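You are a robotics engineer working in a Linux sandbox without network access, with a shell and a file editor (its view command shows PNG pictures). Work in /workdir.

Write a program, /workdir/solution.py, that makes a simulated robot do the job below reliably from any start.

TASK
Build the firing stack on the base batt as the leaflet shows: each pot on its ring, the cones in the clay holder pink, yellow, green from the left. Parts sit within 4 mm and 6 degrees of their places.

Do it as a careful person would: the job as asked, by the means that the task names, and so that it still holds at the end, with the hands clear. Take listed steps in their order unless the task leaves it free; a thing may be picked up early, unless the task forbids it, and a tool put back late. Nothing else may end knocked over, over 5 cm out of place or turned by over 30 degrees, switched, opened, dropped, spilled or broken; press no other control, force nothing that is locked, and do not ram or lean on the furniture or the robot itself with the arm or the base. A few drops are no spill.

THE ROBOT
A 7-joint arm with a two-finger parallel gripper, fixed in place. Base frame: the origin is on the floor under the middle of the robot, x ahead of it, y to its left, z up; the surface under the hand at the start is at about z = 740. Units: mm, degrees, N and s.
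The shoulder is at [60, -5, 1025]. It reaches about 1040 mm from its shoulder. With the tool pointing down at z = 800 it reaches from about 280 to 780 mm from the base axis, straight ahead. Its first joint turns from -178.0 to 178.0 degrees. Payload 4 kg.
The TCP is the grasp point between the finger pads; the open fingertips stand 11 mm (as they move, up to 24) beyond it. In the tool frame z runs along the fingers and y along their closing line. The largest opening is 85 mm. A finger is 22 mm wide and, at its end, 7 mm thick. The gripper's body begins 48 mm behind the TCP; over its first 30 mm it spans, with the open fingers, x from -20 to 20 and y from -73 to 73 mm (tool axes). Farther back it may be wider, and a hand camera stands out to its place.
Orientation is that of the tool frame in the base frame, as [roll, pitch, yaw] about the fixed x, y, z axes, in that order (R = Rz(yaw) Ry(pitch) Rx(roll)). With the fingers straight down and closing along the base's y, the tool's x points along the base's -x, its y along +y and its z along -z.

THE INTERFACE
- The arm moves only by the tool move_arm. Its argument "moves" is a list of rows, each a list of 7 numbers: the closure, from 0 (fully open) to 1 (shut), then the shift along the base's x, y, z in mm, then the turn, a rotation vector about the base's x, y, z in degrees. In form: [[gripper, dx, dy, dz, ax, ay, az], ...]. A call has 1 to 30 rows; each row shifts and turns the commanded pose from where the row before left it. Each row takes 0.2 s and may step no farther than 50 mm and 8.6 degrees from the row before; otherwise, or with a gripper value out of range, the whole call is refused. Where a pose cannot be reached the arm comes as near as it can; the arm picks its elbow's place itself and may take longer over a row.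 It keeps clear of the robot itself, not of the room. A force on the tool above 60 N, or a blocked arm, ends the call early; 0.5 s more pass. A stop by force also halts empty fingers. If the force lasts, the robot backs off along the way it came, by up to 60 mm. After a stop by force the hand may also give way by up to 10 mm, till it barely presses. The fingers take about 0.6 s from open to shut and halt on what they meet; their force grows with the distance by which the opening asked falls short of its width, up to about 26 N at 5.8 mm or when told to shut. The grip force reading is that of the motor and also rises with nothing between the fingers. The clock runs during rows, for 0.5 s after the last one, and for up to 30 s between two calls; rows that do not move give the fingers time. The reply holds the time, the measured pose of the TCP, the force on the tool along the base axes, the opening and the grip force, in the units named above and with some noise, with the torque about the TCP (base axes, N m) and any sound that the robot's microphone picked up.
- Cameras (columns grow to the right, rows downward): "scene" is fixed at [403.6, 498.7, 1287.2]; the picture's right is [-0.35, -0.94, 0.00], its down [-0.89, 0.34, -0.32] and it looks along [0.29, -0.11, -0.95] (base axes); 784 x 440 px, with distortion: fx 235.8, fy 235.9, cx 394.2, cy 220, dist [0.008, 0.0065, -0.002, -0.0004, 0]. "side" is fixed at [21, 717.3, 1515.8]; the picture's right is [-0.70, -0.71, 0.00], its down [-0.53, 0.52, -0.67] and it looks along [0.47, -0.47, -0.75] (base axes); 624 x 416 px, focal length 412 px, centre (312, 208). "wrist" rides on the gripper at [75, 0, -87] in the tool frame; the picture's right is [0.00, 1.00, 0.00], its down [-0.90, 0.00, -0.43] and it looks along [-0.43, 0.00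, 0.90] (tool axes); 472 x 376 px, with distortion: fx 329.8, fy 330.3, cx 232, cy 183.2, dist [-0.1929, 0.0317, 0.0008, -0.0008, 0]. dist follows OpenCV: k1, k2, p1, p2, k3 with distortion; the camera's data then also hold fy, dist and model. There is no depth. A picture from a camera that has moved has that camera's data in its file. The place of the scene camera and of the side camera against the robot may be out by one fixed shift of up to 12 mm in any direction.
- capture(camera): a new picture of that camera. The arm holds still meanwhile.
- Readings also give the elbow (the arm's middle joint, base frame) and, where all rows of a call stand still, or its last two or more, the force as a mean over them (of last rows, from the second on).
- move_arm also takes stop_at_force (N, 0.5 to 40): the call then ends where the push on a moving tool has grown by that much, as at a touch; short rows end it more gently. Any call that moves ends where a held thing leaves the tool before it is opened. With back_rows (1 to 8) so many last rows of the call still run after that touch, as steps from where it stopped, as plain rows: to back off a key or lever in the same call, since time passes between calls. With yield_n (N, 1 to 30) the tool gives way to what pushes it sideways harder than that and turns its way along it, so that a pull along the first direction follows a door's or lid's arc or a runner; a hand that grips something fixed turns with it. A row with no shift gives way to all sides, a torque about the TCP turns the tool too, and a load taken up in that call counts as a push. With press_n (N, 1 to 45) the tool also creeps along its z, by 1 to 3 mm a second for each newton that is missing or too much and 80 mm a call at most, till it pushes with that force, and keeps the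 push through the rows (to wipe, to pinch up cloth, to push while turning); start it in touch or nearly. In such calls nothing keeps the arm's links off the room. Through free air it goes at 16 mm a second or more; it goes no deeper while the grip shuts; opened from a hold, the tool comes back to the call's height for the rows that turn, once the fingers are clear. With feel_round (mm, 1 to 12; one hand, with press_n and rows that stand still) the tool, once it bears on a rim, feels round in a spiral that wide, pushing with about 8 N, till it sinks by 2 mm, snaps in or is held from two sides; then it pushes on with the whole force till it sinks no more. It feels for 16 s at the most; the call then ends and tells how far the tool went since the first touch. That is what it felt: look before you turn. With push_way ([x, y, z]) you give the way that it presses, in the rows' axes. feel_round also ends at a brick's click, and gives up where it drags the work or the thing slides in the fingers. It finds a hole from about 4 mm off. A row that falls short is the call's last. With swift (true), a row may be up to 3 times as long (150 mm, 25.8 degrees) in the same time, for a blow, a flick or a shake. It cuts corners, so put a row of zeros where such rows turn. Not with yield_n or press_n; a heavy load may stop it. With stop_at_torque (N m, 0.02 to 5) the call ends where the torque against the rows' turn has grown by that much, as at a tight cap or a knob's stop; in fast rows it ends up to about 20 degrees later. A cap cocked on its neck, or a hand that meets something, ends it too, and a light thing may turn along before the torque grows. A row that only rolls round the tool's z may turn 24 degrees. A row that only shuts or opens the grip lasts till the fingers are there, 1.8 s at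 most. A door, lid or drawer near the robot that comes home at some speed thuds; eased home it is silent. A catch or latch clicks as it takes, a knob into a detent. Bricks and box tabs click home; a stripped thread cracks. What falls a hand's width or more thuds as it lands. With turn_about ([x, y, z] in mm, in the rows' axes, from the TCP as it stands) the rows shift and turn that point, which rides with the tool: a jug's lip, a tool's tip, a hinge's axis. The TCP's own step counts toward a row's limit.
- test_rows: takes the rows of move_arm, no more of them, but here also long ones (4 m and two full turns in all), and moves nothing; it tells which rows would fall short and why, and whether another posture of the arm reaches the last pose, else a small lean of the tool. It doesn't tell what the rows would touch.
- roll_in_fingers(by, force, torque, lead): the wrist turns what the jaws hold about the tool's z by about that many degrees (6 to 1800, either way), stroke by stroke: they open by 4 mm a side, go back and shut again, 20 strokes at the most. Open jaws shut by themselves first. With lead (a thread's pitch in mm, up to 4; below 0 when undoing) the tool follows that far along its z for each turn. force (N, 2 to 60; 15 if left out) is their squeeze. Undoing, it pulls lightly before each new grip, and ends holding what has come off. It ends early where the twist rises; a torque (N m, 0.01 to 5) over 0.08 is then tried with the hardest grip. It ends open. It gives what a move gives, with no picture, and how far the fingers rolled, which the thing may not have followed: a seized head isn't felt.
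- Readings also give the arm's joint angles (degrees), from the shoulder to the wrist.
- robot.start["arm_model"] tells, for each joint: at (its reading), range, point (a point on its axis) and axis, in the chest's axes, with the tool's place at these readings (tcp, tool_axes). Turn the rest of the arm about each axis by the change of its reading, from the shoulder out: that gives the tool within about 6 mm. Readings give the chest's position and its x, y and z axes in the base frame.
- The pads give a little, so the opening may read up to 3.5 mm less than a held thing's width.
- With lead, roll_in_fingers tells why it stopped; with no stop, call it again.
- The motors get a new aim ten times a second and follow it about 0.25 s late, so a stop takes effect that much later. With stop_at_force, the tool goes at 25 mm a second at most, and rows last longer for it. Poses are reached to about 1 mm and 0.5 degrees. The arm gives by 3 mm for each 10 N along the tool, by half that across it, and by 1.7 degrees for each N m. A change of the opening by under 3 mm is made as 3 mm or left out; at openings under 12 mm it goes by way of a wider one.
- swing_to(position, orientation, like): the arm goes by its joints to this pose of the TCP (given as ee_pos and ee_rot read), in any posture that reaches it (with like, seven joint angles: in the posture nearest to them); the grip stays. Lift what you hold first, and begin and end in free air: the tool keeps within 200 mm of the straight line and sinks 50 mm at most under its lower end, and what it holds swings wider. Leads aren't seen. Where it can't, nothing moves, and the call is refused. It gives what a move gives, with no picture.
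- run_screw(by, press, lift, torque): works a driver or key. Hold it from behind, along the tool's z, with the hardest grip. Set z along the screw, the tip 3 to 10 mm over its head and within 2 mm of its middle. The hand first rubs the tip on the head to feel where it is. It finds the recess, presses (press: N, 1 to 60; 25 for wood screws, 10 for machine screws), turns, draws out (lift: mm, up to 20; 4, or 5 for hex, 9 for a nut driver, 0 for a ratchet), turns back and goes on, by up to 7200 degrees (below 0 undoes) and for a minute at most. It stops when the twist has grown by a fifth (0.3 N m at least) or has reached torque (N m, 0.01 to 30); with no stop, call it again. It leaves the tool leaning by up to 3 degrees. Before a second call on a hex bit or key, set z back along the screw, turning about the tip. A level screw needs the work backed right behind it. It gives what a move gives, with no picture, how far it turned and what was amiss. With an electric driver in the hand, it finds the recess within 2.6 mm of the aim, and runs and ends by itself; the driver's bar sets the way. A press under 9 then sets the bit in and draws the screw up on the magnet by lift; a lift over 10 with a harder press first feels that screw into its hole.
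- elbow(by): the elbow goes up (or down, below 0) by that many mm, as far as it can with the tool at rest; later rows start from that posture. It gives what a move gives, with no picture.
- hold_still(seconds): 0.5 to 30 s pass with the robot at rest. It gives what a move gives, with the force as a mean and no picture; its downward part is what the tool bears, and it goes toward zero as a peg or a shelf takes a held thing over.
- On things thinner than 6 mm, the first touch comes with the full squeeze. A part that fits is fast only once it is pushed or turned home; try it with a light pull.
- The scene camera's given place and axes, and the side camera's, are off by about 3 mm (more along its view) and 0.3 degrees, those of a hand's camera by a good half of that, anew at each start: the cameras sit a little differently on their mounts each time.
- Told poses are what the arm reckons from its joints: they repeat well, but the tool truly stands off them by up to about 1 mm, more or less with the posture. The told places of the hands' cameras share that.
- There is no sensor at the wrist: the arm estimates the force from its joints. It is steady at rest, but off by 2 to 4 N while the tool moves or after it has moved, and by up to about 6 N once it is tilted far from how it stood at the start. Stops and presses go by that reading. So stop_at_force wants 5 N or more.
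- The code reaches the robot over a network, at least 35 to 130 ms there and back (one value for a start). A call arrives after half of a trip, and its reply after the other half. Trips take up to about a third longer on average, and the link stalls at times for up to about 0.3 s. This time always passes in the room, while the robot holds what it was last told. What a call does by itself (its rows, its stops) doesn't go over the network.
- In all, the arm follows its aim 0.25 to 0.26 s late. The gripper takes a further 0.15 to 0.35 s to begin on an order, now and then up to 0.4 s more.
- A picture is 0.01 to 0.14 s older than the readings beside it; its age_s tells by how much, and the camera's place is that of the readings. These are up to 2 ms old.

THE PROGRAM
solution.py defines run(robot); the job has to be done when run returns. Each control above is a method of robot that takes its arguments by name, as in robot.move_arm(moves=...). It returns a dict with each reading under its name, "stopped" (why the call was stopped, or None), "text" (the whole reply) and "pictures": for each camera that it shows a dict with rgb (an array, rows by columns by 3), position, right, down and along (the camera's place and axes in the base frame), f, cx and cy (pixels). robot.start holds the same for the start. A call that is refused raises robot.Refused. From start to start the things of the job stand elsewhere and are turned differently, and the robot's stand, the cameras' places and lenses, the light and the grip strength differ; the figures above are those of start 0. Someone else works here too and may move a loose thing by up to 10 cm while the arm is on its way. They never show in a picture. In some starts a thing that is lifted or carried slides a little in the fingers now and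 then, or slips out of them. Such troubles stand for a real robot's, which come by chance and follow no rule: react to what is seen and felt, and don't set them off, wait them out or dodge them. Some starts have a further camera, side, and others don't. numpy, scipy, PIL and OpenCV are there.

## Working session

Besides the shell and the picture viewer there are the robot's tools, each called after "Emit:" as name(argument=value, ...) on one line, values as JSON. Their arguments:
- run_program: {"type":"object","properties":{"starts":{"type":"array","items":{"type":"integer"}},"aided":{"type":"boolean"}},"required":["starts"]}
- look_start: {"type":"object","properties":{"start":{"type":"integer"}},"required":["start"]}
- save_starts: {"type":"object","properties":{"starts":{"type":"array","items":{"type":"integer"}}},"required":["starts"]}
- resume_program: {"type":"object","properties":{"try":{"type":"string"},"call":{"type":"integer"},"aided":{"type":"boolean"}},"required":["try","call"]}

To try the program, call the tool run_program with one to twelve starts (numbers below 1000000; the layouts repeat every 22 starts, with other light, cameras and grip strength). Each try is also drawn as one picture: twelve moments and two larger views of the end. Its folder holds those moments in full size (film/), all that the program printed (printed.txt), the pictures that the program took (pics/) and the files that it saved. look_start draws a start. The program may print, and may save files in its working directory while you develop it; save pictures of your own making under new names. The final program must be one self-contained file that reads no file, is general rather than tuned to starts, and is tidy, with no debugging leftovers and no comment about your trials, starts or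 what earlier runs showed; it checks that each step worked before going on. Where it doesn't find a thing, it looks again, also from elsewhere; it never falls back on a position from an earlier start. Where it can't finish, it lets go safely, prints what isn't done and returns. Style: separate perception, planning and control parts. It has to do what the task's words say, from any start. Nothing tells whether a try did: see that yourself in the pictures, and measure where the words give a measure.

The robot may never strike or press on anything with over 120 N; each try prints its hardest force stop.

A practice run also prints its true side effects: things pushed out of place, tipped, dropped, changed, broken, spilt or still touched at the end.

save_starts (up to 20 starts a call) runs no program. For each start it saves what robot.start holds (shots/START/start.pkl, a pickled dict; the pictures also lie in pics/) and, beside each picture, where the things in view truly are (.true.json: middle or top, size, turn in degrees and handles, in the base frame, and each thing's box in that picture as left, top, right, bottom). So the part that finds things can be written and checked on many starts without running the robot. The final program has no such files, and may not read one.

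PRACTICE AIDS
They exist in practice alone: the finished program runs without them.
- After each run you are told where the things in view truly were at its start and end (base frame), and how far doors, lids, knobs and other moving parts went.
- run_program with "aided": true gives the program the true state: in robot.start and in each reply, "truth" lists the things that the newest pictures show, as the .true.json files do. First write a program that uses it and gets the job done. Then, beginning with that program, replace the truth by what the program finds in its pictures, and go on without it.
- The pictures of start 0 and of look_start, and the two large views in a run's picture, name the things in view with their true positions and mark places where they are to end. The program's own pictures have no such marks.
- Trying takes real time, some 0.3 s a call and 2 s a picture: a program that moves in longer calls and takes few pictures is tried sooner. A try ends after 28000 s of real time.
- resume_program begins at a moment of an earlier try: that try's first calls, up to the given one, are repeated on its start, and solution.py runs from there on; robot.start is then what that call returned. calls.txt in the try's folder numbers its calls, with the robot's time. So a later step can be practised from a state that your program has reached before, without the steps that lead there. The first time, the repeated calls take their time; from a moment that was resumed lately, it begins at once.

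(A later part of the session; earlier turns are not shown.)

Emit:
run_program(starts=[520002,520003,520004,520005,520006,520007,520008,520009,520010,520011,520012,520013])

```text
start 520002: the program ran to its end; ended at 695 s after 424 calls; force stops 0; side effects: none; picture: runs/053_start520002/film.png
truly, at the start (base frame, mm): base batt middle [262.0, -435.0, 752.0], turned -180.0 degrees; tall kiln prop middle [639.0, -322.0, 787.0], turned 39.0 degrees; tall kiln prop middle [651.0, -386.0, 787.0], turned 103.0 degrees; tall kiln prop middle [295.0, -324.0, 787.0], turned -84.0 degrees; short kiln prop middle [224.0, -307.0, 773.0], turned -176.0 degrees; short kiln prop middle [-67.0, -401.0, 773.0], turned 64.0 degrees; short kiln prop middle [175.0, -309.0, 773.0], turned -26.0 degrees; slotted shelf middle [584.0, -573.0, 762.0], turned -178.0 degrees; slotted shelf middle [13.0, -576.0, 762.0], turned 178.0 degrees; cone holder middle [205.0, -644.0, 747.0], turned -145.0 degrees; firing cone middle [238.0, -567.0, 769.0], turned -49.0 degrees; firing cone middle [296.0, -652.0, 769.0], turned 143.0 degrees; firing cone middle [431.0, -676.0, 769.0], turned 71.0 degrees; salt jar middle [448.0, -440.0, 761.0], turned -19.0 degrees; salt jar lid middle [578.0, -441.0, 753.0], turned -25.0 degrees; bud vase middle [-158.0, -412.0, 773.0], turned 129.0 degrees
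truly, at the end (base frame, mm): base batt middle [262.0, -435.0, 752.0], turned -180.0 degrees; tall kiln prop middle [345.0, -378.0, 803.0], turned 11.0 degrees; tall kiln prop middle [179.0, -379.0, 803.0], turned 59.0 degrees; tall kiln prop middle [262.0, -493.0, 803.0], turned -98.0 degrees; short kiln prop middle [179.0, -379.0, 875.0], turned 169.0 degrees; short kiln prop middle [345.0, -379.0, 875.0], turned 127.0 degrees; short kiln prop middle [262.0, -494.0, 875.0], turned -26.0 degrees; slotted shelf middle [262.0, -436.0, 896.0], turned -180.0 degrees; slotted shelf middle [263.0, -436.0, 838.0], turned -180.0 degrees; cone holder middle [262.0, -386.0, 763.0], turned -180.0 degrees; firing cone middle [294.0, -382.0, 790.0], turned -60.0 degrees; firing cone middle [262.0, -386.0, 790.0], turned -179.0 degrees; firing cone middle [232.0, -386.0, 790.0], turned -179.0 degrees; salt jar middle [329.0, -460.0, 777.0], turned -39.0 degrees; salt jar lid middle [328.0, -460.0, 804.0], turned -40.0 degrees; bud vase middle [196.0, -460.0, 789.0], turned 175.0 degrees
Setback: the cone holder slipped out of the fingers.
Setback: the cone holder has moved.
Setback: the bowl slipped out of the fingers.
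The stack is built.

start 520003: the program ran to its end; ended at 534 s after 354 calls; force stops 0; side effects: none; picture: runs/053_start520003/film.png
truly, at the start (base frame, mm): base batt middle [473.0, -8.0, 752.0], turned -1.0 degrees; tall kiln prop middle [365.0, 302.0, 787.0], turned 161.0 degrees; tall kiln prop middle [547.0, 400.0, 787.0], turned -34.0 degrees; tall kiln prop middle [358.0, 152.0, 787.0], turned -119.0 degrees; short kiln prop middle [493.0, -122.0, 773.0], turned 112.0 degrees; short kiln prop middle [369.0, -189.0, 773.0], turned -168.0 degrees; short kiln prop middle [524.0, -191.0, 773.0], turned 27.0 degrees; slotted shelf middle [625.0, 216.0, 762.0], turned -89.0 degrees; slotted shelf middle [633.0, -342.0, 762.0], turned -91.0 degrees; cone holder middle [663.0, -132.0, 747.0], turned -109.0 degrees; firing cone middle [732.0, -69.0, 769.0], turned 86.0 degrees; firing cone middle [734.0, -10.0, 769.0], turned 142.0 degrees; firing cone middle [734.0, 102.0, 769.0], turned 9.0 degrees; salt jar middle [460.0, 293.0, 761.0], turned -151.0 degrees; salt jar lid middle [412.0, 418.0, 753.0], turned -19.0 degrees; bud vase middle [448.0, -438.0, 773.0], turned 131.0 degrees
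truly, at the end (base frame, mm): base batt middle [473.0, -8.0, 752.0], turned -1.0 degrees; tall kiln prop middle [474.0, 50.0, 803.0], turned 130.0 degrees; tall kiln prop middle [390.0, -64.0, 803.0], turned -79.0 degrees; tall kiln prop middle [555.0, -66.0, 803.0], turned -149.0 degrees; short kiln prop middle [390.0, -65.0, 875.0], turned 112.0 degrees; short kiln prop middle [474.0, 49.0, 875.0], turned -123.0 degrees; short kiln prop middle [556.0, -66.0, 875.0], turned 42.0 degrees; slotted shelf middle [473.0, -8.0, 896.0], turned -1.0 degrees; slotted shelf middle [474.0, -9.0, 838.0], turned -1.0 degrees; cone holder middle [475.0, -56.0, 763.0], turned 0.0 degrees; firing cone middle [442.0, -61.0, 790.0], turned 120.0 degrees; firing cone middle [473.0, -61.0, 790.0], turned 120.0 degrees; firing cone middle [505.0, -57.0, 790.0], turned 0.0 degrees; salt jar middle [409.0, 17.0, 777.0], turned 179.0 degrees; salt jar lid middle [408.0, 17.0, 804.0], turned -65.0 degrees; bud vase middle [539.0, 15.0, 789.0], turned 175.0 degrees
The stack is built.

start 520004: the program ran to its end; ended at 537 s after 360 calls; force stops 0; side effects: none; picture: runs/053_start520004/film.png
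truly, at the start (base frame, mm): base batt middle [469.0, 84.0, 752.0], turned -98.0 degrees; tall kiln prop middle [705.0, 103.0, 787.0], turned -2.0 degrees; tall kiln prop middle [383.0, 430.0, 787.0], turned -17.0 degrees; tall kiln prop middle [333.0, 434.0, 787.0], turned -30.0 degrees; short kiln prop middle [436.0, -283.0, 773.0], turned 86.0 degrees; short kiln prop middle [402.0, -60.0, 773.0], turned 26.0 degrees; short kiln prop middle [377.0, -287.0, 773.0], turned -30.0 degrees; slotted shelf middle [590.0, 359.0, 762.0], turned -87.0 degrees; slotted shelf middle [611.0, -188.0, 762.0], turned -96.0 degrees; cone holder middle [652.0, 30.0, 747.0], turned 162.0 degrees; firing cone middle [649.0, 142.0, 769.0], turned 95.0 degrees; firing cone middle [711.0, 193.0, 769.0], turned 99.0 degrees; firing cone middle [725.0, 145.0, 769.0], turned 8.0 degrees; salt jar middle [453.0, 297.0, 761.0], turned 74.0 degrees; salt jar lid middle [336.0, 137.0, 753.0], turned 1.0 degrees; bud vase middle [313.0, -297.0, 773.0], turned 170.0 degrees
truly, at the end (base frame, mm): base batt middle [469.0, 84.0, 752.0], turned -98.0 degrees; tall kiln prop middle [527.0, 76.0, 803.0], turned 5.0 degrees; tall kiln prop middle [401.0, 10.0, 803.0], turned -70.0 degrees; tall kiln prop middle [423.0, 174.0, 803.0], turned -53.0 degrees; short kiln prop middle [401.0, 10.0, 875.0], turned 123.0 degrees; short kiln prop middle [527.0, 76.0, 875.0], turned 48.0 degrees; short kiln prop middle [424.0, 174.0, 875.0], turned 37.0 degrees; slotted shelf middle [469.0, 84.0, 838.0], turned -98.0 degrees; slotted shelf middle [470.0, 83.0, 896.0], turned -98.0 degrees; cone holder middle [421.0, 91.0, 763.0], turned -98.0 degrees; firing cone middle [421.0, 118.0, 790.0], turned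 142.0 degrees; firing cone middle [417.0, 89.0, 790.0], turned 143.0 degrees; firing cone middle [417.0, 60.0, 790.0], turned -99.0 degrees; salt jar middle [502.0, 146.0, 777.0], turned 51.0 degrees; salt jar lid middle [502.0, 146.0, 804.0], turned -6.0 degrees; bud vase middle [483.0, 16.0, 789.0], turned -138.0 degrees
The stack is built.

start 520005: the program ran to its end; ended at 533 s after 354 calls; force stops 0; side effects: none; picture: runs/053_start520005/film.png
truly, at the start (base frame, mm): base batt middle [475.0, -193.0, 752.0], turned -133.0 degrees; tall kiln prop middle [523.0, -48.0, 787.0], turned -120.0 degrees; tall kiln prop middle [310.0, -84.0, 787.0], turned 119.0 degrees; tall kiln prop middle [580.0, 144.0, 787.0], turned -15.0 degrees; short kiln prop middle [176.0, -256.0, 773.0], turned -173.0 degrees; short kiln prop middle [140.0, -422.0, 773.0], turned 84.0 degrees; short kiln prop middle [227.0, -547.0, 773.0], turned -138.0 degrees; slotted shelf middle [719.0, -47.0, 762.0], turned -133.0 degrees; slotted shelf middle [359.0, -443.0, 762.0], turned -128.0 degrees; cone holder middle [563.0, -364.0, 747.0], turned -138.0 degrees; firing cone middle [549.0, -288.0, 769.0], turned -129.0 degrees; firing cone middle [652.0, -209.0, 769.0], turned -136.0 degrees; firing cone middle [658.0, -332.0, 769.0], turned 47.0 degrees; salt jar middle [759.0, 122.0, 761.0], turned -129.0 degrees; salt jar lid middle [435.0, 2.0, 753.0], turned -99.0 degrees; bud vase middle [177.0, -358.0, 773.0], turned -85.0 degrees
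truly, at the end (base frame, mm): base batt middle [475.0, -193.0, 752.0], turned -133.0 degrees; tall kiln prop middle [378.0, -214.0, 803.0], turned -148.0 degrees; tall kiln prop middle [491.0, -94.0, 803.0], turned 105.0 degrees; tall kiln prop middle [517.0, -232.0, 803.0], turned -58.0 degrees; short kiln prop middle [517.0, -233.0, 875.0], turned -142.0 degrees; short kiln prop middle [492.0, -94.0, 875.0], turned 146.0 degrees; short kiln prop middle [378.0, -213.0, 875.0], turned -91.0 degrees; slotted shelf middle [477.0, -192.0, 896.0], turned -134.0 degrees; slotted shelf middle [476.0, -193.0, 838.0], turned -133.0 degrees; cone holder middle [441.0, -159.0, 763.0], turned -134.0 degrees; firing cone middle [461.0, -137.0, 790.0], turned -133.0 degrees; firing cone middle [440.0, -160.0, 790.0], turned -134.0 degrees; firing cone middle [415.0, -179.0, 790.0], turned 107.0 degrees; salt jar middle [538.0, -161.0, 777.0], turned -157.0 degrees; salt jar lid middle [538.0, -162.0, 804.0], turned -112.0 degrees; bud vase middle [448.0, -258.0, 789.0], turned -54.0 degrees
The stack is built.

start 520006: the program ran to its end; ended at 573 s after 370 calls; force stops 0; side effects: none; picture: runs/053_start520006/film.png
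truly, at the start (base frame, mm): base batt middle [223.0, -474.0, 752.0], turned -179.0 degrees; tall kiln prop middle [661.0, -319.0, 787.0], turned 13.0 degrees; tall kiln prop middle [488.0, -433.0, 787.0], turned 29.0 degrees; tall kiln prop middle [709.0, -477.0, 787.0], turned 122.0 degrees; short kiln prop middle [61.0, -329.0, 773.0], turned 112.0 degrees; short kiln prop middle [-35.0, -345.0, 773.0], turned 64.0 degrees; short kiln prop middle [-162.0, -555.0, 773.0], turned 120.0 degrees; slotted shelf middle [503.0, -573.0, 762.0], turned -175.0 degrees; slotted shelf middle [-5.0, -565.0, 762.0], turned -180.0 degrees; cone holder middle [175.0, -677.0, 747.0], turned -177.0 degrees; firing cone middle [163.0, -618.0, 769.0], turned -157.0 degrees; firing cone middle [296.0, -659.0, 769.0], turned 85.0 degrees; firing cone middle [347.0, -691.0, 769.0], turned 12.0 degrees; salt jar middle [686.0, -556.0, 761.0], turned 163.0 degrees; salt jar lid middle [266.0, -326.0, 753.0], turned 107.0 degrees; bud vase middle [-6.0, -412.0, 773.0], turned 120.0 degrees
truly, at the end (base frame, mm): base batt middle [223.0, -474.0, 752.0], turned -179.0 degrees; tall kiln prop middle [139.0, -419.0, 803.0], turned -46.0 degrees; tall kiln prop middle [224.0, -532.0, 803.0], turned 0.0 degrees; tall kiln prop middle [305.0, -416.0, 803.0], turned 138.0 degrees; short kiln prop middle [224.0, -532.0, 875.0], turned 128.0 degrees; short kiln prop middle [139.0, -418.0, 875.0], turned 95.0 degrees; short kiln prop middle [305.0, -417.0, 875.0], turned 165.0 degrees; slotted shelf middle [223.0, -475.0, 896.0], turned -179.0 degrees; slotted shelf middle [223.0, -474.0, 838.0], turned -179.0 degrees; cone holder middle [222.0, -425.0, 763.0], turned -179.0 degrees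; firing cone middle [252.0, -425.0, 790.0], turned -179.0 degrees; firing cone middle [222.0, -425.0, 790.0], turned -178.0 degrees; firing cone middle [194.0, -421.0, 790.0], turned -60.0 degrees; salt jar middle [290.0, -497.0, 777.0], turned -165.0 degrees; salt jar lid middle [290.0, -497.0, 804.0], turned 94.0 degrees; bud vase middle [157.0, -499.0, 789.0], turned 151.0 degrees
The stack is built.

start 520007: the program ran to its end; ended at 560 s after 364 calls; force stops 0; side effects: none; picture: runs/053_start520007/film.png
truly, at the start (base frame, mm): base batt middle [561.0, -95.0, 752.0], turned -137.0 degrees; tall kiln prop middle [674.0, -251.0, 787.0], turned 72.0 degrees; tall kiln prop middle [426.0, 16.0, 787.0], turned -128.0 degrees; tall kiln prop middle [793.0, 340.0, 787.0], turned -84.0 degrees; short kiln prop middle [359.0, -434.0, 773.0], turned 30.0 degrees; short kiln prop middle [469.0, -12.0, 773.0], turned -125.0 degrees; short kiln prop middle [433.0, -157.0, 773.0], turned -38.0 degrees; slotted shelf middle [801.0, 55.0, 762.0], turned -135.0 degrees; slotted shelf middle [467.0, -332.0, 762.0], turned -135.0 degrees; cone holder middle [601.0, -222.0, 747.0], turned -134.0 degrees; firing cone middle [663.0, -304.0, 769.0], turned -73.0 degrees; firing cone middle [732.0, -186.0, 769.0], turned 12.0 degrees; firing cone middle [813.0, -84.0, 769.0], turned -27.0 degrees; salt jar middle [879.0, 188.0, 761.0], turned 118.0 degrees; salt jar lid middle [708.0, 186.0, 753.0], turned 111.0 degrees; bud vase middle [268.0, -360.0, 773.0], turned -20.0 degrees
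truly, at the end (base frame, mm): base batt middle [561.0, -95.0, 752.0], turned -137.0 degrees; tall kiln prop middle [462.0, -109.0, 803.0], turned 84.0 degrees; tall kiln prop middle [601.0, -137.0, 803.0], turned -146.0 degrees; tall kiln prop middle [584.0, 4.0, 803.0], turned -69.0 degrees; short kiln prop middle [463.0, -109.0, 875.0], turned 73.0 degrees; short kiln prop middle [601.0, -137.0, 875.0], turned -142.0 degrees; short kiln prop middle [584.0, 3.0, 875.0], turned -10.0 degrees; slotted shelf middle [562.0, -95.0, 838.0], turned -137.0 degrees; slotted shelf middle [562.0, -95.0, 896.0], turned -138.0 degrees; cone holder middle [528.0, -59.0, 763.0], turned -137.0 degrees; firing cone middle [550.0, -34.0, 790.0], turned -17.0 degrees; firing cone middle [524.0, -58.0, 790.0], turned 103.0 degrees; firing cone middle [502.0, -77.0, 790.0], turned 103.0 degrees; salt jar middle [627.0, -67.0, 777.0], turned 57.0 degrees; salt jar lid middle [626.0, -67.0, 804.0], turned 94.0 degrees; bud vase middle [530.0, -158.0, 789.0], turned 23.0 degrees
The stack is built.

start 520008: the program ran to its end; ended at 556 s after 364 calls; force stops 0; side effects: none; picture: runs/053_start520008/film.png
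truly, at the start (base frame, mm): base batt middle [585.0, -144.0, 752.0], turned -138.0 degrees; tall kiln prop middle [735.0, 88.0, 787.0], turned -57.0 degrees; tall kiln prop middle [518.0, 4.0, 787.0], turned 78.0 degrees; tall kiln prop middle [636.0, 102.0, 787.0], turned 33.0 degrees; short kiln prop middle [208.0, -411.0, 773.0], turned 85.0 degrees; short kiln prop middle [624.0, -294.0, 773.0], turned -62.0 degrees; short kiln prop middle [209.0, -301.0, 773.0], turned 61.0 degrees; slotted shelf middle [840.0, -56.0, 762.0], turned -131.0 degrees; slotted shelf middle [455.0, -395.0, 762.0], turned -141.0 degrees; cone holder middle [601.0, -404.0, 747.0], turned -153.0 degrees; firing cone middle [749.0, -315.0, 769.0], turned 33.0 degrees; firing cone middle [723.0, -345.0, 769.0], turned -132.0 degrees; firing cone middle [688.0, -301.0, 769.0], turned 104.0 degrees; salt jar middle [730.0, 197.0, 761.0], turned -15.0 degrees; salt jar lid middle [903.0, 172.0, 753.0], turned 115.0 degrees; bud vase middle [249.0, -353.0, 773.0], turned 132.0 degrees
truly, at the end (base frame, mm): base batt middle [585.0, -144.0, 752.0], turned -138.0 degrees; tall kiln prop middle [486.0, -157.0, 803.0], turned -89.0 degrees; tall kiln prop middle [624.0, -186.0, 803.0], turned 60.0 degrees; tall kiln prop middle [608.0, -46.0, 803.0], turned 15.0 degrees; short kiln prop middle [609.0, -46.0, 875.0], turned 157.0 degrees; short kiln prop middle [486.0, -157.0, 875.0], turned -49.0 degrees; short kiln prop middle [624.0, -187.0, 875.0], turned 103.0 degrees; slotted shelf middle [586.0, -144.0, 838.0], turned -138.0 degrees; slotted shelf middle [586.0, -144.0, 896.0], turned -137.0 degrees; cone holder middle [552.0, -108.0, 763.0], turned -138.0 degrees; firing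 cone middle [570.0, -87.0, 790.0], turned 102.0 degrees; firing cone middle [551.0, -103.0, 790.0], turned -18.0 degrees; firing cone middle [530.0, -128.0, 790.0], turned -137.0 degrees; salt jar middle [650.0, -117.0, 777.0], turned -44.0 degrees; salt jar lid middle [651.0, -116.0, 804.0], turned 124.0 degrees; bud vase middle [552.0, -206.0, 789.0], turned 175.0 degrees
The stack is built.

start 520009: the program ran to its end; ended at 551 s after 355 calls; force stops 0; side effects: none; picture: runs/053_start520009/film.png
truly, at the start (base frame, mm): base batt middle [393.0, 329.0, 752.0], turned -35.0 degrees; tall kiln prop middle [477.0, 540.0, 787.0], turned 174.0 degrees; tall kiln prop middle [265.0, 421.0, 787.0], turned 130.0 degrees; tall kiln prop middle [133.0, 422.0, 787.0], turned 117.0 degrees; short kiln prop middle [525.0, -20.0, 773.0], turned -88.0 degrees; short kiln prop middle [513.0, 499.0, 773.0], turned -165.0 degrees; short kiln prop middle [700.0, -3.0, 773.0], turned -136.0 degrees; slotted shelf middle [324.0, 597.0, 762.0], turned -46.0 degrees; slotted shelf middle [670.0, 185.0, 762.0], turned -62.0 degrees; cone holder middle [598.0, 351.0, 747.0], turned 32.0 degrees; firing cone middle [483.0, 433.0, 769.0], turned -45.0 degrees; firing cone middle [426.0, 490.0, 769.0], turned -45.0 degrees; firing cone middle [454.0, 462.0, 769.0], turned -45.0 degrees; salt jar middle [145.0, 587.0, 761.0], turned 127.0 degrees; salt jar lid middle [280.0, 245.0, 753.0], turned -123.0 degrees; bud vase middle [420.0, 56.0, 773.0], turned -101.0 degrees
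truly, at the end (base frame, mm): base batt middle [394.0, 329.0, 752.0], turned -35.0 degrees; tall kiln prop middle [293.0, 329.0, 803.0], turned -175.0 degrees; tall kiln prop middle [429.0, 236.0, 803.0], turned 95.0 degrees; tall kiln prop middle [427.0, 377.0, 803.0], turned 82.0 degrees; short kiln prop middle [293.0, 329.0, 875.0], turned -33.0 degrees; short kiln prop middle [428.0, 377.0, 875.0], turned -170.0 degrees; short kiln prop middle [429.0, 235.0, 875.0], turned -96.0 degrees; slotted shelf middle [395.0, 330.0, 896.0], turned -34.0 degrees; slotted shelf middle [394.0, 330.0, 838.0], turned -35.0 degrees; cone holder middle [367.0, 288.0, 763.0], turned -35.0 degrees; firing cone middle [342.0, 305.0, 790.0], turned -34.0 degrees; firing cone middle [367.0, 288.0, 790.0], turned -35.0 degrees; firing cone middle [391.0, 271.0, 790.0], turned -35.0 degrees; salt jar middle [353.0, 387.0, 777.0], turned 91.0 degrees; salt jar lid middle [353.0, 387.0, 804.0], turned -112.0 degrees; bud vase middle [462.0, 311.0, 789.0], turned -76.0 degrees
The stack is built.

start 520010: the program ran to its end; ended at 563 s after 375 calls; force stops 0; side effects: none; picture: runs/053_start520010/film.png
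truly, at the start (base frame, mm): base batt middle [258.0, -458.0, 752.0], turned 177.0 degrees; tall kiln prop middle [663.0, -477.0, 787.0], turned -172.0 degrees; tall kiln prop middle [361.0, -665.0, 787.0], turned 150.0 degrees; tall kiln prop middle [465.0, -309.0, 787.0], turned -109.0 degrees; short kiln prop middle [-8.0, -347.0, 773.0], turned 45.0 degrees; short kiln prop middle [-137.0, -368.0, 773.0], turned 143.0 degrees; short kiln prop middle [172.0, -344.0, 773.0], turned 31.0 degrees; slotted shelf middle [527.0, -557.0, 762.0], turned -177.0 degrees; slotted shelf middle [-1.0, -617.0, 762.0], turned 178.0 degrees; cone holder middle [169.0, -609.0, 747.0], turned -49.0 degrees; firing cone middle [286.0, -606.0, 769.0], turned -172.0 degrees; firing cone middle [365.0, -594.0, 769.0], turned -172.0 degrees; firing cone middle [255.0, -675.0, 769.0], turned -159.0 degrees; salt jar middle [699.0, -411.0, 761.0], turned -82.0 degrees; salt jar lid middle [484.0, -380.0, 753.0], turned -78.0 degrees; bud vase middle [-168.0, -620.0, 773.0], turned -96.0 degrees
truly, at the end (base frame, mm): base batt middle [258.0, -458.0, 752.0], turned 177.0 degrees; tall kiln prop middle [256.0, -517.0, 803.0], turned 171.0 degrees; tall kiln prop middle [343.0, -405.0, 803.0], turned 162.0 degrees; tall kiln prop middle [178.0, -398.0, 803.0], turned -142.0 degrees; short kiln prop middle [256.0, -517.0, 875.0], turned 73.0 degrees; short kiln prop middle [343.0, -405.0, 875.0], turned -159.0 degrees; short kiln prop middle [177.0, -398.0, 875.0], turned 28.0 degrees; slotted shelf middle [258.0, -460.0, 896.0], turned 177.0 degrees; slotted shelf middle [258.0, -459.0, 838.0], turned 177.0 degrees; cone holder middle [261.0, -410.0, 763.0], turned 178.0 degrees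; firing cone middle [291.0, -411.0, 790.0], turned 177.0 degrees; firing cone middle [260.0, -409.0, 790.0], turned 177.0 degrees; firing cone middle [234.0, -405.0, 790.0], turned -62.0 degrees; salt jar middle [324.0, -486.0, 777.0], turned -114.0 degrees; salt jar lid middle [323.0, -486.0, 804.0], turned -96.0 degrees; bud vase middle [191.0, -479.0, 789.0], turned -53.0 degrees
Setback: the yellow cone does not sit right.
The stack is built.

start 520011: the program ran to its end; ended at 538 s after 353 calls; force stops 0; side effects: none; picture: runs/053_start520011/film.png
truly, at the start (base frame, mm): base batt middle [405.0, 330.0, 752.0], turned -44.0 degrees; tall kiln prop middle [302.0, 215.0, 787.0], turned -15.0 degrees; tall kiln prop middle [258.0, 271.0, 787.0], turned -53.0 degrees; tall kiln prop middle [286.0, 403.0, 787.0], turned 136.0 degrees; short kiln prop middle [525.0, -21.0, 773.0], turned -108.0 degrees; short kiln prop middle [778.0, 28.0, 773.0], turned 95.0 degrees; short kiln prop middle [382.0, 193.0, 773.0], turned -77.0 degrees; slotted shelf middle [253.0, 563.0, 762.0], turned -39.0 degrees; slotted shelf middle [679.0, 214.0, 762.0], turned -57.0 degrees; cone holder middle [561.0, 359.0, 747.0], turned -69.0 degrees; firing cone middle [489.0, 497.0, 769.0], turned -147.0 degrees; firing cone middle [339.0, 453.0, 769.0], turned -166.0 degrees; firing cone middle [353.0, 628.0, 769.0], turned -39.0 degrees; salt jar middle [-1.0, 554.0, 761.0], turned 62.0 degrees; salt jar lid middle [126.0, 417.0, 753.0], turned -90.0 degrees; bud vase middle [640.0, -60.0, 773.0], turned -88.0 degrees
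truly, at the end (base frame, mm): base batt middle [405.0, 330.0, 752.0], turned -44.0 degrees; tall kiln prop middle [445.0, 371.0, 803.0], turned -15.0 degrees; tall kiln prop middle [424.0, 231.0, 803.0], turned -67.0 degrees; tall kiln prop middle [306.0, 347.0, 803.0], turned 137.0 degrees; short kiln prop middle [306.0, 347.0, 875.0], turned -47.0 degrees; short kiln prop middle [424.0, 230.0, 875.0], turned 122.0 degrees; short kiln prop middle [445.0, 372.0, 875.0], turned -61.0 degrees; slotted shelf middle [405.0, 330.0, 838.0], turned -45.0 degrees; slotted shelf middle [404.0, 331.0, 896.0], turned -44.0 degrees; cone holder middle [372.0, 295.0, 763.0], turned -44.0 degrees; firing cone middle [349.0, 310.0, 790.0], turned -165.0 degrees; firing cone middle [370.0, 290.0, 790.0], turned -165.0 degrees; firing cone middle [388.0, 272.0, 790.0], turned 75.0 degrees; salt jar middle [375.0, 394.0, 777.0], turned 18.0 degrees; salt jar lid middle [374.0, 394.0, 804.0], turned -119.0 degrees; bud vase middle [469.0, 301.0, 789.0], turned -42.0 degrees
The stack is built.

start 520012: the program ran to its end; ended at 576 s after 379 calls; force stops 0; side effects: none; picture: runs/053_start520012/film.png
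truly, at the start (base frame, mm): base batt middle [407.0, 324.0, 752.0], turned -39.0 degrees; tall kiln prop middle [195.0, 672.0, 787.0], turned 56.0 degrees; tall kiln prop middle [81.0, 596.0, 787.0], turned -107.0 degrees; tall kiln prop middle [224.0, 315.0, 787.0], turned 110.0 degrees; short kiln prop middle [488.0, 32.0, 773.0], turned -155.0 degrees; short kiln prop middle [611.0, 32.0, 773.0], turned 108.0 degrees; short kiln prop middle [490.0, 188.0, 773.0], turned 61.0 degrees; slotted shelf middle [335.0, 604.0, 762.0], turned -48.0 degrees; slotted shelf middle [685.0, 180.0, 762.0], turned -52.0 degrees; cone holder middle [602.0, 394.0, 747.0], turned -151.0 degrees; firing cone middle [548.0, 475.0, 769.0], turned -91.0 degrees; firing cone middle [426.0, 490.0, 769.0], turned -45.0 degrees; firing cone middle [460.0, 532.0, 769.0], turned -32.0 degrees; salt jar middle [136.0, 474.0, 761.0], turned 110.0 degrees; salt jar lid middle [149.0, 354.0, 753.0], turned 162.0 degrees; bud vase middle [425.0, 125.0, 773.0], turned 40.0 degrees
truly, at the end (base frame, mm): base batt middle [407.0, 324.0, 752.0], turned -39.0 degrees; tall kiln prop middle [436.0, 228.0, 803.0], turned 3.0 degrees; tall kiln prop middle [444.0, 369.0, 803.0], turned -145.0 degrees; tall kiln prop middle [307.0, 331.0, 803.0], turned 116.0 degrees; short kiln prop middle [307.0, 332.0, 875.0], turned -102.0 degrees; short kiln prop middle [444.0, 370.0, 875.0], turned 144.0 degrees; short kiln prop middle [437.0, 228.0, 875.0], turned 68.0 degrees; slotted shelf middle [407.0, 325.0, 896.0], turned -39.0 degrees; slotted shelf middle [407.0, 325.0, 838.0], turned -38.0 degrees; cone holder middle [377.0, 286.0, 763.0], turned -39.0 degrees; firing cone middle [353.0,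 305.0, 790.0], turned -39.0 degrees; firing cone middle [377.0, 286.0, 790.0], turned -39.0 degrees; firing cone middle [400.0, 267.0, 790.0], turned -40.0 degrees; salt jar middle [371.0, 385.0, 777.0], turned 86.0 degrees; salt jar lid middle [371.0, 385.0, 804.0], turned 139.0 degrees; bud vase middle [473.0, 301.0, 789.0], turned 61.0 degrees
Setback: the tall prop slipped out of the fingers.
The stack is built.

start 520013: the program ran to its end; ended at 557 s after 355 calls; force stops 0; side effects: none; picture: runs/053_start520013/film.png
truly, at the start (base frame, mm): base batt middle [479.0, -214.0, 752.0], turned -132.0 degrees; tall kiln prop middle [540.0, -42.0, 787.0], turned 0.0 degrees; tall kiln prop middle [605.0, 73.0, 787.0], turned 48.0 degrees; tall kiln prop middle [817.0, 117.0, 787.0], turned -144.0 degrees; short kiln prop middle [229.0, -273.0, 773.0], turned 178.0 degrees; short kiln prop middle [264.0, -230.0, 773.0], turned 22.0 degrees; short kiln prop middle [423.0, -111.0, 773.0], turned -51.0 degrees; slotted shelf middle [779.0, -132.0, 762.0], turned -143.0 degrees; slotted shelf middle [345.0, -487.0, 762.0], turned -167.0 degrees; cone holder middle [549.0, -366.0, 747.0], turned 167.0 degrees; firing cone middle [607.0, -435.0, 769.0], turned 144.0 degrees; firing cone middle [658.0, -236.0, 769.0], turned -127.0 degrees; firing cone middle [731.0, -285.0, 769.0], turned -59.0 degrees; salt jar middle [732.0, 40.0, 761.0], turned -136.0 degrees; salt jar lid middle [666.0, 119.0, 753.0], turned 120.0 degrees; bud vase middle [311.0, -143.0, 773.0], turned 87.0 degrees
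truly, at the end (base frame, mm): base batt middle [479.0, -214.0, 752.0], turned -132.0 degrees; tall kiln prop middle [522.0, -253.0, 803.0], turned -27.0 degrees; tall kiln prop middle [491.0, -115.0, 803.0], turned 21.0 degrees; tall kiln prop middle [381.0, -238.0, 803.0], turned 144.0 degrees; short kiln prop middle [523.0, -254.0, 875.0], turned -148.0 degrees; short kiln prop middle [381.0, -239.0, 875.0], turned 40.0 degrees; short kiln prop middle [492.0, -115.0, 875.0], turned -48.0 degrees; slotted shelf middle [480.0, -214.0, 896.0], turned -132.0 degrees; slotted shelf middle [479.0, -214.0, 838.0], turned -132.0 degrees; cone holder middle [443.0, -182.0, 763.0], turned -132.0 degrees; firing cone middle [458.0, -158.0, 790.0], turned 109.0 degrees; firing cone middle [442.0, -182.0, 790.0], turned -131.0 degrees; firing cone middle [422.0, -199.0, 790.0], turned -11.0 degrees; salt jar middle [541.0, -181.0, 777.0], turned -163.0 degrees; salt jar lid middle [541.0, -181.0, 804.0], turned 93.0 degrees; bud vase middle [453.0, -278.0, 789.0], turned 91.0 degrees
The stack is built.
```

```bash
cd /workdir && cat > end053.py <<'EOF'
D={
520002:((262,-435,-180),[(345,-378),(179,-379),(262,-493)],[(179,-379),(345,-379),(262,-494)],[(262,-436,-180),(263,-436,-180)],(262,-386,-180),[(294,-382,-60),(262,-386,-179),(232,-386,-179)],(329,-460),(328,-460),(196,-460)),
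520003:((473,-8,-1),[(474,50),(390,-64),(555,-66)],[(390,-65),(474,49),(556,-66)],[(473,-8,-1),(474,-9,-1)],(475,-56,0),[(442,-61,120),(473,-61,120),(505,-57,0)],(409,17),(408,17),(539,15)),
520004:((469,84,-98),[(527,76),(401,10),(423,174)],[(401,10),(527,76),(424,174)],[(469,84,-98),(470,83,-98)],(421,91,-98),[(421,118,142),(417,89,143),(417,60,-99)],(502,146),(502,146),(483,16)),
520005:((475,-193,-133),[(378,-214),(491,-94),(517,-232)],[(517,-233),(492,-94),(378,-213)],[(477,-192,-134),(476,-193,-133)],(441,-159,-134),[(461,-137,-133),(440,-160,-134),(415,-179,107)],(538,-161),(538,-162),(448,-258)),
520006:((223,-474,-179),[(139,-419),(224,-532),(305,-416)],[(224,-532),(139,-418),(305,-417)],[(223,-475,-179),(223,-474,-179)],(222,-425,-179),[(252,-425,-179),(222,-425,-178),(194,-421,-60)],(290,-497),(290,-497),(157,-499)),
520007:((561,-95,-137),[(462,-109),(601,-137),(584,4)],[(463,-109),(601,-137),(584,3)],[(562,-95,-137),(562,-95,-138)],(528,-59,-137),[(550,-34,-17),(524,-58,103),(502,-77,103)],(627,-67),(626,-67),(530,-158)),
520008:((585,-144,-138),[(486,-157),(624,-186),(608,-46)],[(609,-46),(486,-157),(624,-187)],[(586,-144,-138),(586,-144,-137)],(552,-108,-138),[(570,-87,102),(551,-103,-18),(530,-128,-137)],(650,-117),(651,-116),(552,-206)),
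520009:((394,329,-35),[(293,329),(429,236),(427,377)],[(293,329),(428,377),(429,235)],[(395,330,-34),(394,330,-35)],(367,288,-35),[(342,305,-34),(367,288,-35),(391,271,-35)],(353,387),(353,387),(462,311)),
520010:((258,-458,177),[(256,-517),(343,-405),(178,-398)],[(256,-517),(343,-405),(177,-398)],[(258,-460,177),(258,-459,177)],(261,-410,178),[(291,-411,177),(260,-409,177),(234,-405,-62)],(324,-486),(323,-486),(191,-479)),
520011:((405,330,-44),[(445,371),(424,231),(306,347)],[(306,347),(424,230),(445,372)],[(405,330,-45),(404,331,-44)],(372,295,-44),[(349,310,-165),(370,290,-165),(388,272,75)],(375,394),(374,394),(469,301)),
520012:((407,324,-39),[(436,228),(444,369),(307,331)],[(307,332),(444,370),(437,228)],[(407,325,-39),(407,325,-38)],(377,286,-39),[(353,305,-39),(377,286,-39),(400,267,-40)],(371,385),(371,385),(473,301)),
520013:((479,-214,-132),[(522,-253),(491,-115),(381,-238)],[(523,-254),(381,-239),(492,-115)],[(480,-214,-132),(479,-214,-132)],(443,-182,-132),[(458,-158,109),(442,-182,-131),(422,-199,-11)],(541,-181),(541,-181),(453,-278)),
}
EOF
cat endcheck.py; echo ------; python3 endcheck.py end053; echo ------; cat endpics.py; python3 endpics.py end053; ls -la v/end*.png
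```

```text
import sys,importlib,numpy as np
from solution import *
D=importlib.import_module(sys.argv[1]).D
for s,(b,tall,short,shelf,holder,cones,jar,lid,vase) in D.items():
    B=inverse(upright(b[0],b[1],0,b[2])); loc=lambda p: apply(B,(p[0],p[1],0))[:2]; e={}; yaw={}
    for n,ps in(('tall',tall),('short',short)):
        idx=[np.linalg.norm(np.array(PEGS)-loc(p),axis=1).argmin() for p in ps]; assert sorted(idx)==[0,1,2]
        for i,p in zip(idx,ps): e[n+str(i)]=np.linalg.norm(loc(p)-PEGS[i])
    for i,p in enumerate(shelf): e['shelf%d'%i]=np.linalg.norm(loc(p)); yaw['shelf%d'%i]=wrap(p[2]-b[2])
    e['holder']=np.linalg.norm(loc(holder)-HOLDER_PLACE); yaw['holder']=wrap(holder[2]-b[2])
    for i,p in enumerate(cones):
        c=np.array([p[0],p[1],0.])-2.75*heading(p[2]+90); e['cone%d'%i]=np.linalg.norm(loc(c)-np.add(SOCKETS[i],HOLDER_PLACE)); yaw['cone%d'%i]=wrap(p[2]-b[2],120)
    e['jar']=np.linalg.norm(loc(jar)-RINGS[0]); e['lid']=np.linalg.norm(loc(lid)-RINGS[0]); e['vase']=np.linalg.norm(loc(vase)-RINGS[1])
    w=max(e,key=e.get); y=max(yaw,key=lambda k:abs(yaw[k])); print(s,f'worst {w} {e[w]:.1f} mm; turn {y} {yaw[y]:.0f} deg')
------
520002 worst shelf1 1.4 mm; turn cone1 1 deg
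520003 worst cone1 3.4 mm; turn holder 1 deg
520004 worst cone2 1.7 mm; turn cone1 1 deg
520005 worst short1 2.2 mm; turn shelf0 -1 deg
520006 worst short0 1.4 mm; turn cone1 1 deg
520007 worst cone0 2.0 mm; turn shelf1 -1 deg
520008 worst lid 1.8 mm; turn shelf1 1 deg
520009 worst cone1 1.5 mm; turn shelf0 1 deg
520010 worst cone2 2.2 mm; turn holder 1 deg
520011 worst short1 1.7 mm; turn shelf0 -1 deg
520012 worst short1 1.5 mm; turn shelf1 1 deg
520013 worst short2 1.5 mm; turn cone0 1 deg
------
import sys,importlib,glob,json,cv2,numpy as np
from solution import *
D=importlib.import_module(sys.argv[1]).D; run_no=sys.argv[1][3:]
def pics(s):
    out=[]
    for f in sorted(glob.glob(f'runs/{run_no}_start{s}/pics/*_wrist.json'),key=lambda f:int(f.split('/')[-1].split('_')[0])):
        out.append((json.load(open(f)),f[:-4]+'png'))
    return out
def proj(j,P):
    R=np.array([j['right'],j['down'],j['along']]); Q=(np.atleast_2d(P)-j['position'])@R.T
    K=np.array([[j['f'],0,j['cx']],[0,j['fy'],j['cy']],[0,0,1]]); return cv2.projectPoints(Q,np.zeros(3),np.zeros(3),K,np.array(j['dist'],float))[0][:,0]
def crop(j,f,B,pts,size=(330,250)):
    im=cv2.imread(f); px=proj(j,apply(B,pts)); c=(px.min(0)+px.max(0))/2; w=max(np.ptp(px[:,0]),np.ptp(px[:,1])*size[0]/size[1])*1.05
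    d=px[1]-px[0]; M=cv2.getRotationMatrix2D(tuple(map(float,c)),0,size[0]/w); M[:,2]+=np.array(size)/2-c
    return cv2.warpAffine(im,M,size,flags=cv2.INTER_CUBIC)
tiles=[]
for s,d in D.items():
    b=d[0]; B=upright(b[0],b[1],740,b[2]); P=pics(s); insp=[]
    for i in range(len(P)-1):
        ok=[]
        for k in(0,1):
            j=P[i+k][0]; ref=P[-2:]; ok.append(min(np.linalg.norm(np.array(j['along'])-r[0]['along'])+np.linalg.norm(np.array(j['right'])-r[0]['right'])+np.linalg.norm((np.array(j['position'])-r[0]['position'])[:2])/100 for r in ref)<.6)
        if all(ok) and np.linalg.norm(np.array(P[i][0]['position'])-P[i+1][0]['position'])>100: insp.append(i)
    # cones: just before the lower shelf; pots: just before the top shelf
    a,c=insp[0],insp[-2]
    t=[crop(*P[a],B,[(-70,-80,16),(70,-80,16),(-70,-20,70),(70,-20,70)],(260,250))]+[crop(*P[c+k],B,[(x,y,z) for x in(-100,100) for y in(-15,65) for z in (102,140)]) for k in(0,1)]
    o=proj(P[a][0],apply(B,[(-70,-49,16),(70,-49,16)])); 
    row=np.hstack(t); cv2.putText(row,f'{s} (left end is {"left" if o[0,0]<o[1,0] else "right"}/{"up" if o[0,1]<o[1,1] else "down"})',(3,14),0,.5,(0,0,255),2); tiles.append(row)
for n in range(0,len(tiles),6):
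    T=tiles[n:n+6]; T+=[np.zeros_like(T[0])]*(len(T)%2)
    cv2.imwrite(f'v/end{n//6}.png',np.vstack([np.hstack(T[i:i+2]) for i in range(0,len(T),2)]))
-rw-r--r-- 1 agent agent 2021294 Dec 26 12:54 v/end0.png
-rw-r--r-- 1 agent agent 2097209 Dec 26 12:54 v/end1.png
```

```bash
cd /workdir && wc -l solution.py && md5sum solution.py && ls -la solution.py && grep -nE "open\(|np\.load|pickle|imread|imwrite|truth|TODO|debug|start [0-9]" solution.py | head -20; sed -n 1,60p solution.py
```

```text
2055 solution.py
a6fa732e82959a63743a46164d42274f  solution.py
-rw-r--r-- 1 agent agent 102576 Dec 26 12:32 solution.py
1898:    def reopen(self, step):
1900:            self.reopen(later)
2016:                self.reopen(step)
"""Builds the firing stack on the base batt, part by part, as the leaflet shows.

Every part has a small solid model. Perception fits these models to the hand camera's pictures,
planning picks grasps and paths that the arm reaches without touching anything, and control
carries each part over, feels it home and looks whether it sits right. Units: mm, degrees, N.
"""
import collections
import contextlib
import functools
import itertools
from dataclasses import dataclass, replace

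import cv2
import numpy as np
from scipy.spatial.transform import Rotation

# ======================================================================================
# Geometry
# ======================================================================================

UP = np.array([0.0, 0.0, 1.0])


def pose(position=(0, 0, 0), turn=(0, 0, 0)):
    """A 4x4 transform from a position and a rotation vector."""
    matrix = np.eye(4)
    matrix[:3, :3] = cv2.Rodrigues(np.radians(np.array(turn, float)))[0]
    matrix[:3, 3] = position
    return matrix


def upright(x, y, z, yaw=0.0):
    return pose((x, y, z), (0, 0, yaw))


def inverse(matrix):
    return np.linalg.inv(matrix)


def apply(matrix, points):
    return np.asarray(points, float) @ matrix[:3, :3].T + matrix[:3, 3]


def shifted(matrix, shift):
    result = matrix.copy()
    result[:3, 3] += shift
    return result


def turned(matrix, pivot, turn):
    return pose(pivot, turn) @ pose(-pivot) @ matrix


def turn_of(matrix):
    return Rotation.from_matrix(matrix[:3, :3]).as_rotvec(degrees=True)


def between(start, end, fraction):
    result = pose(turn=turn_of(end @ inverse(start)) * fraction) @ start
    result[:3, 3] = start[:3, 3] + (end[:3, 3] - start[:3, 3]) * fraction
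```

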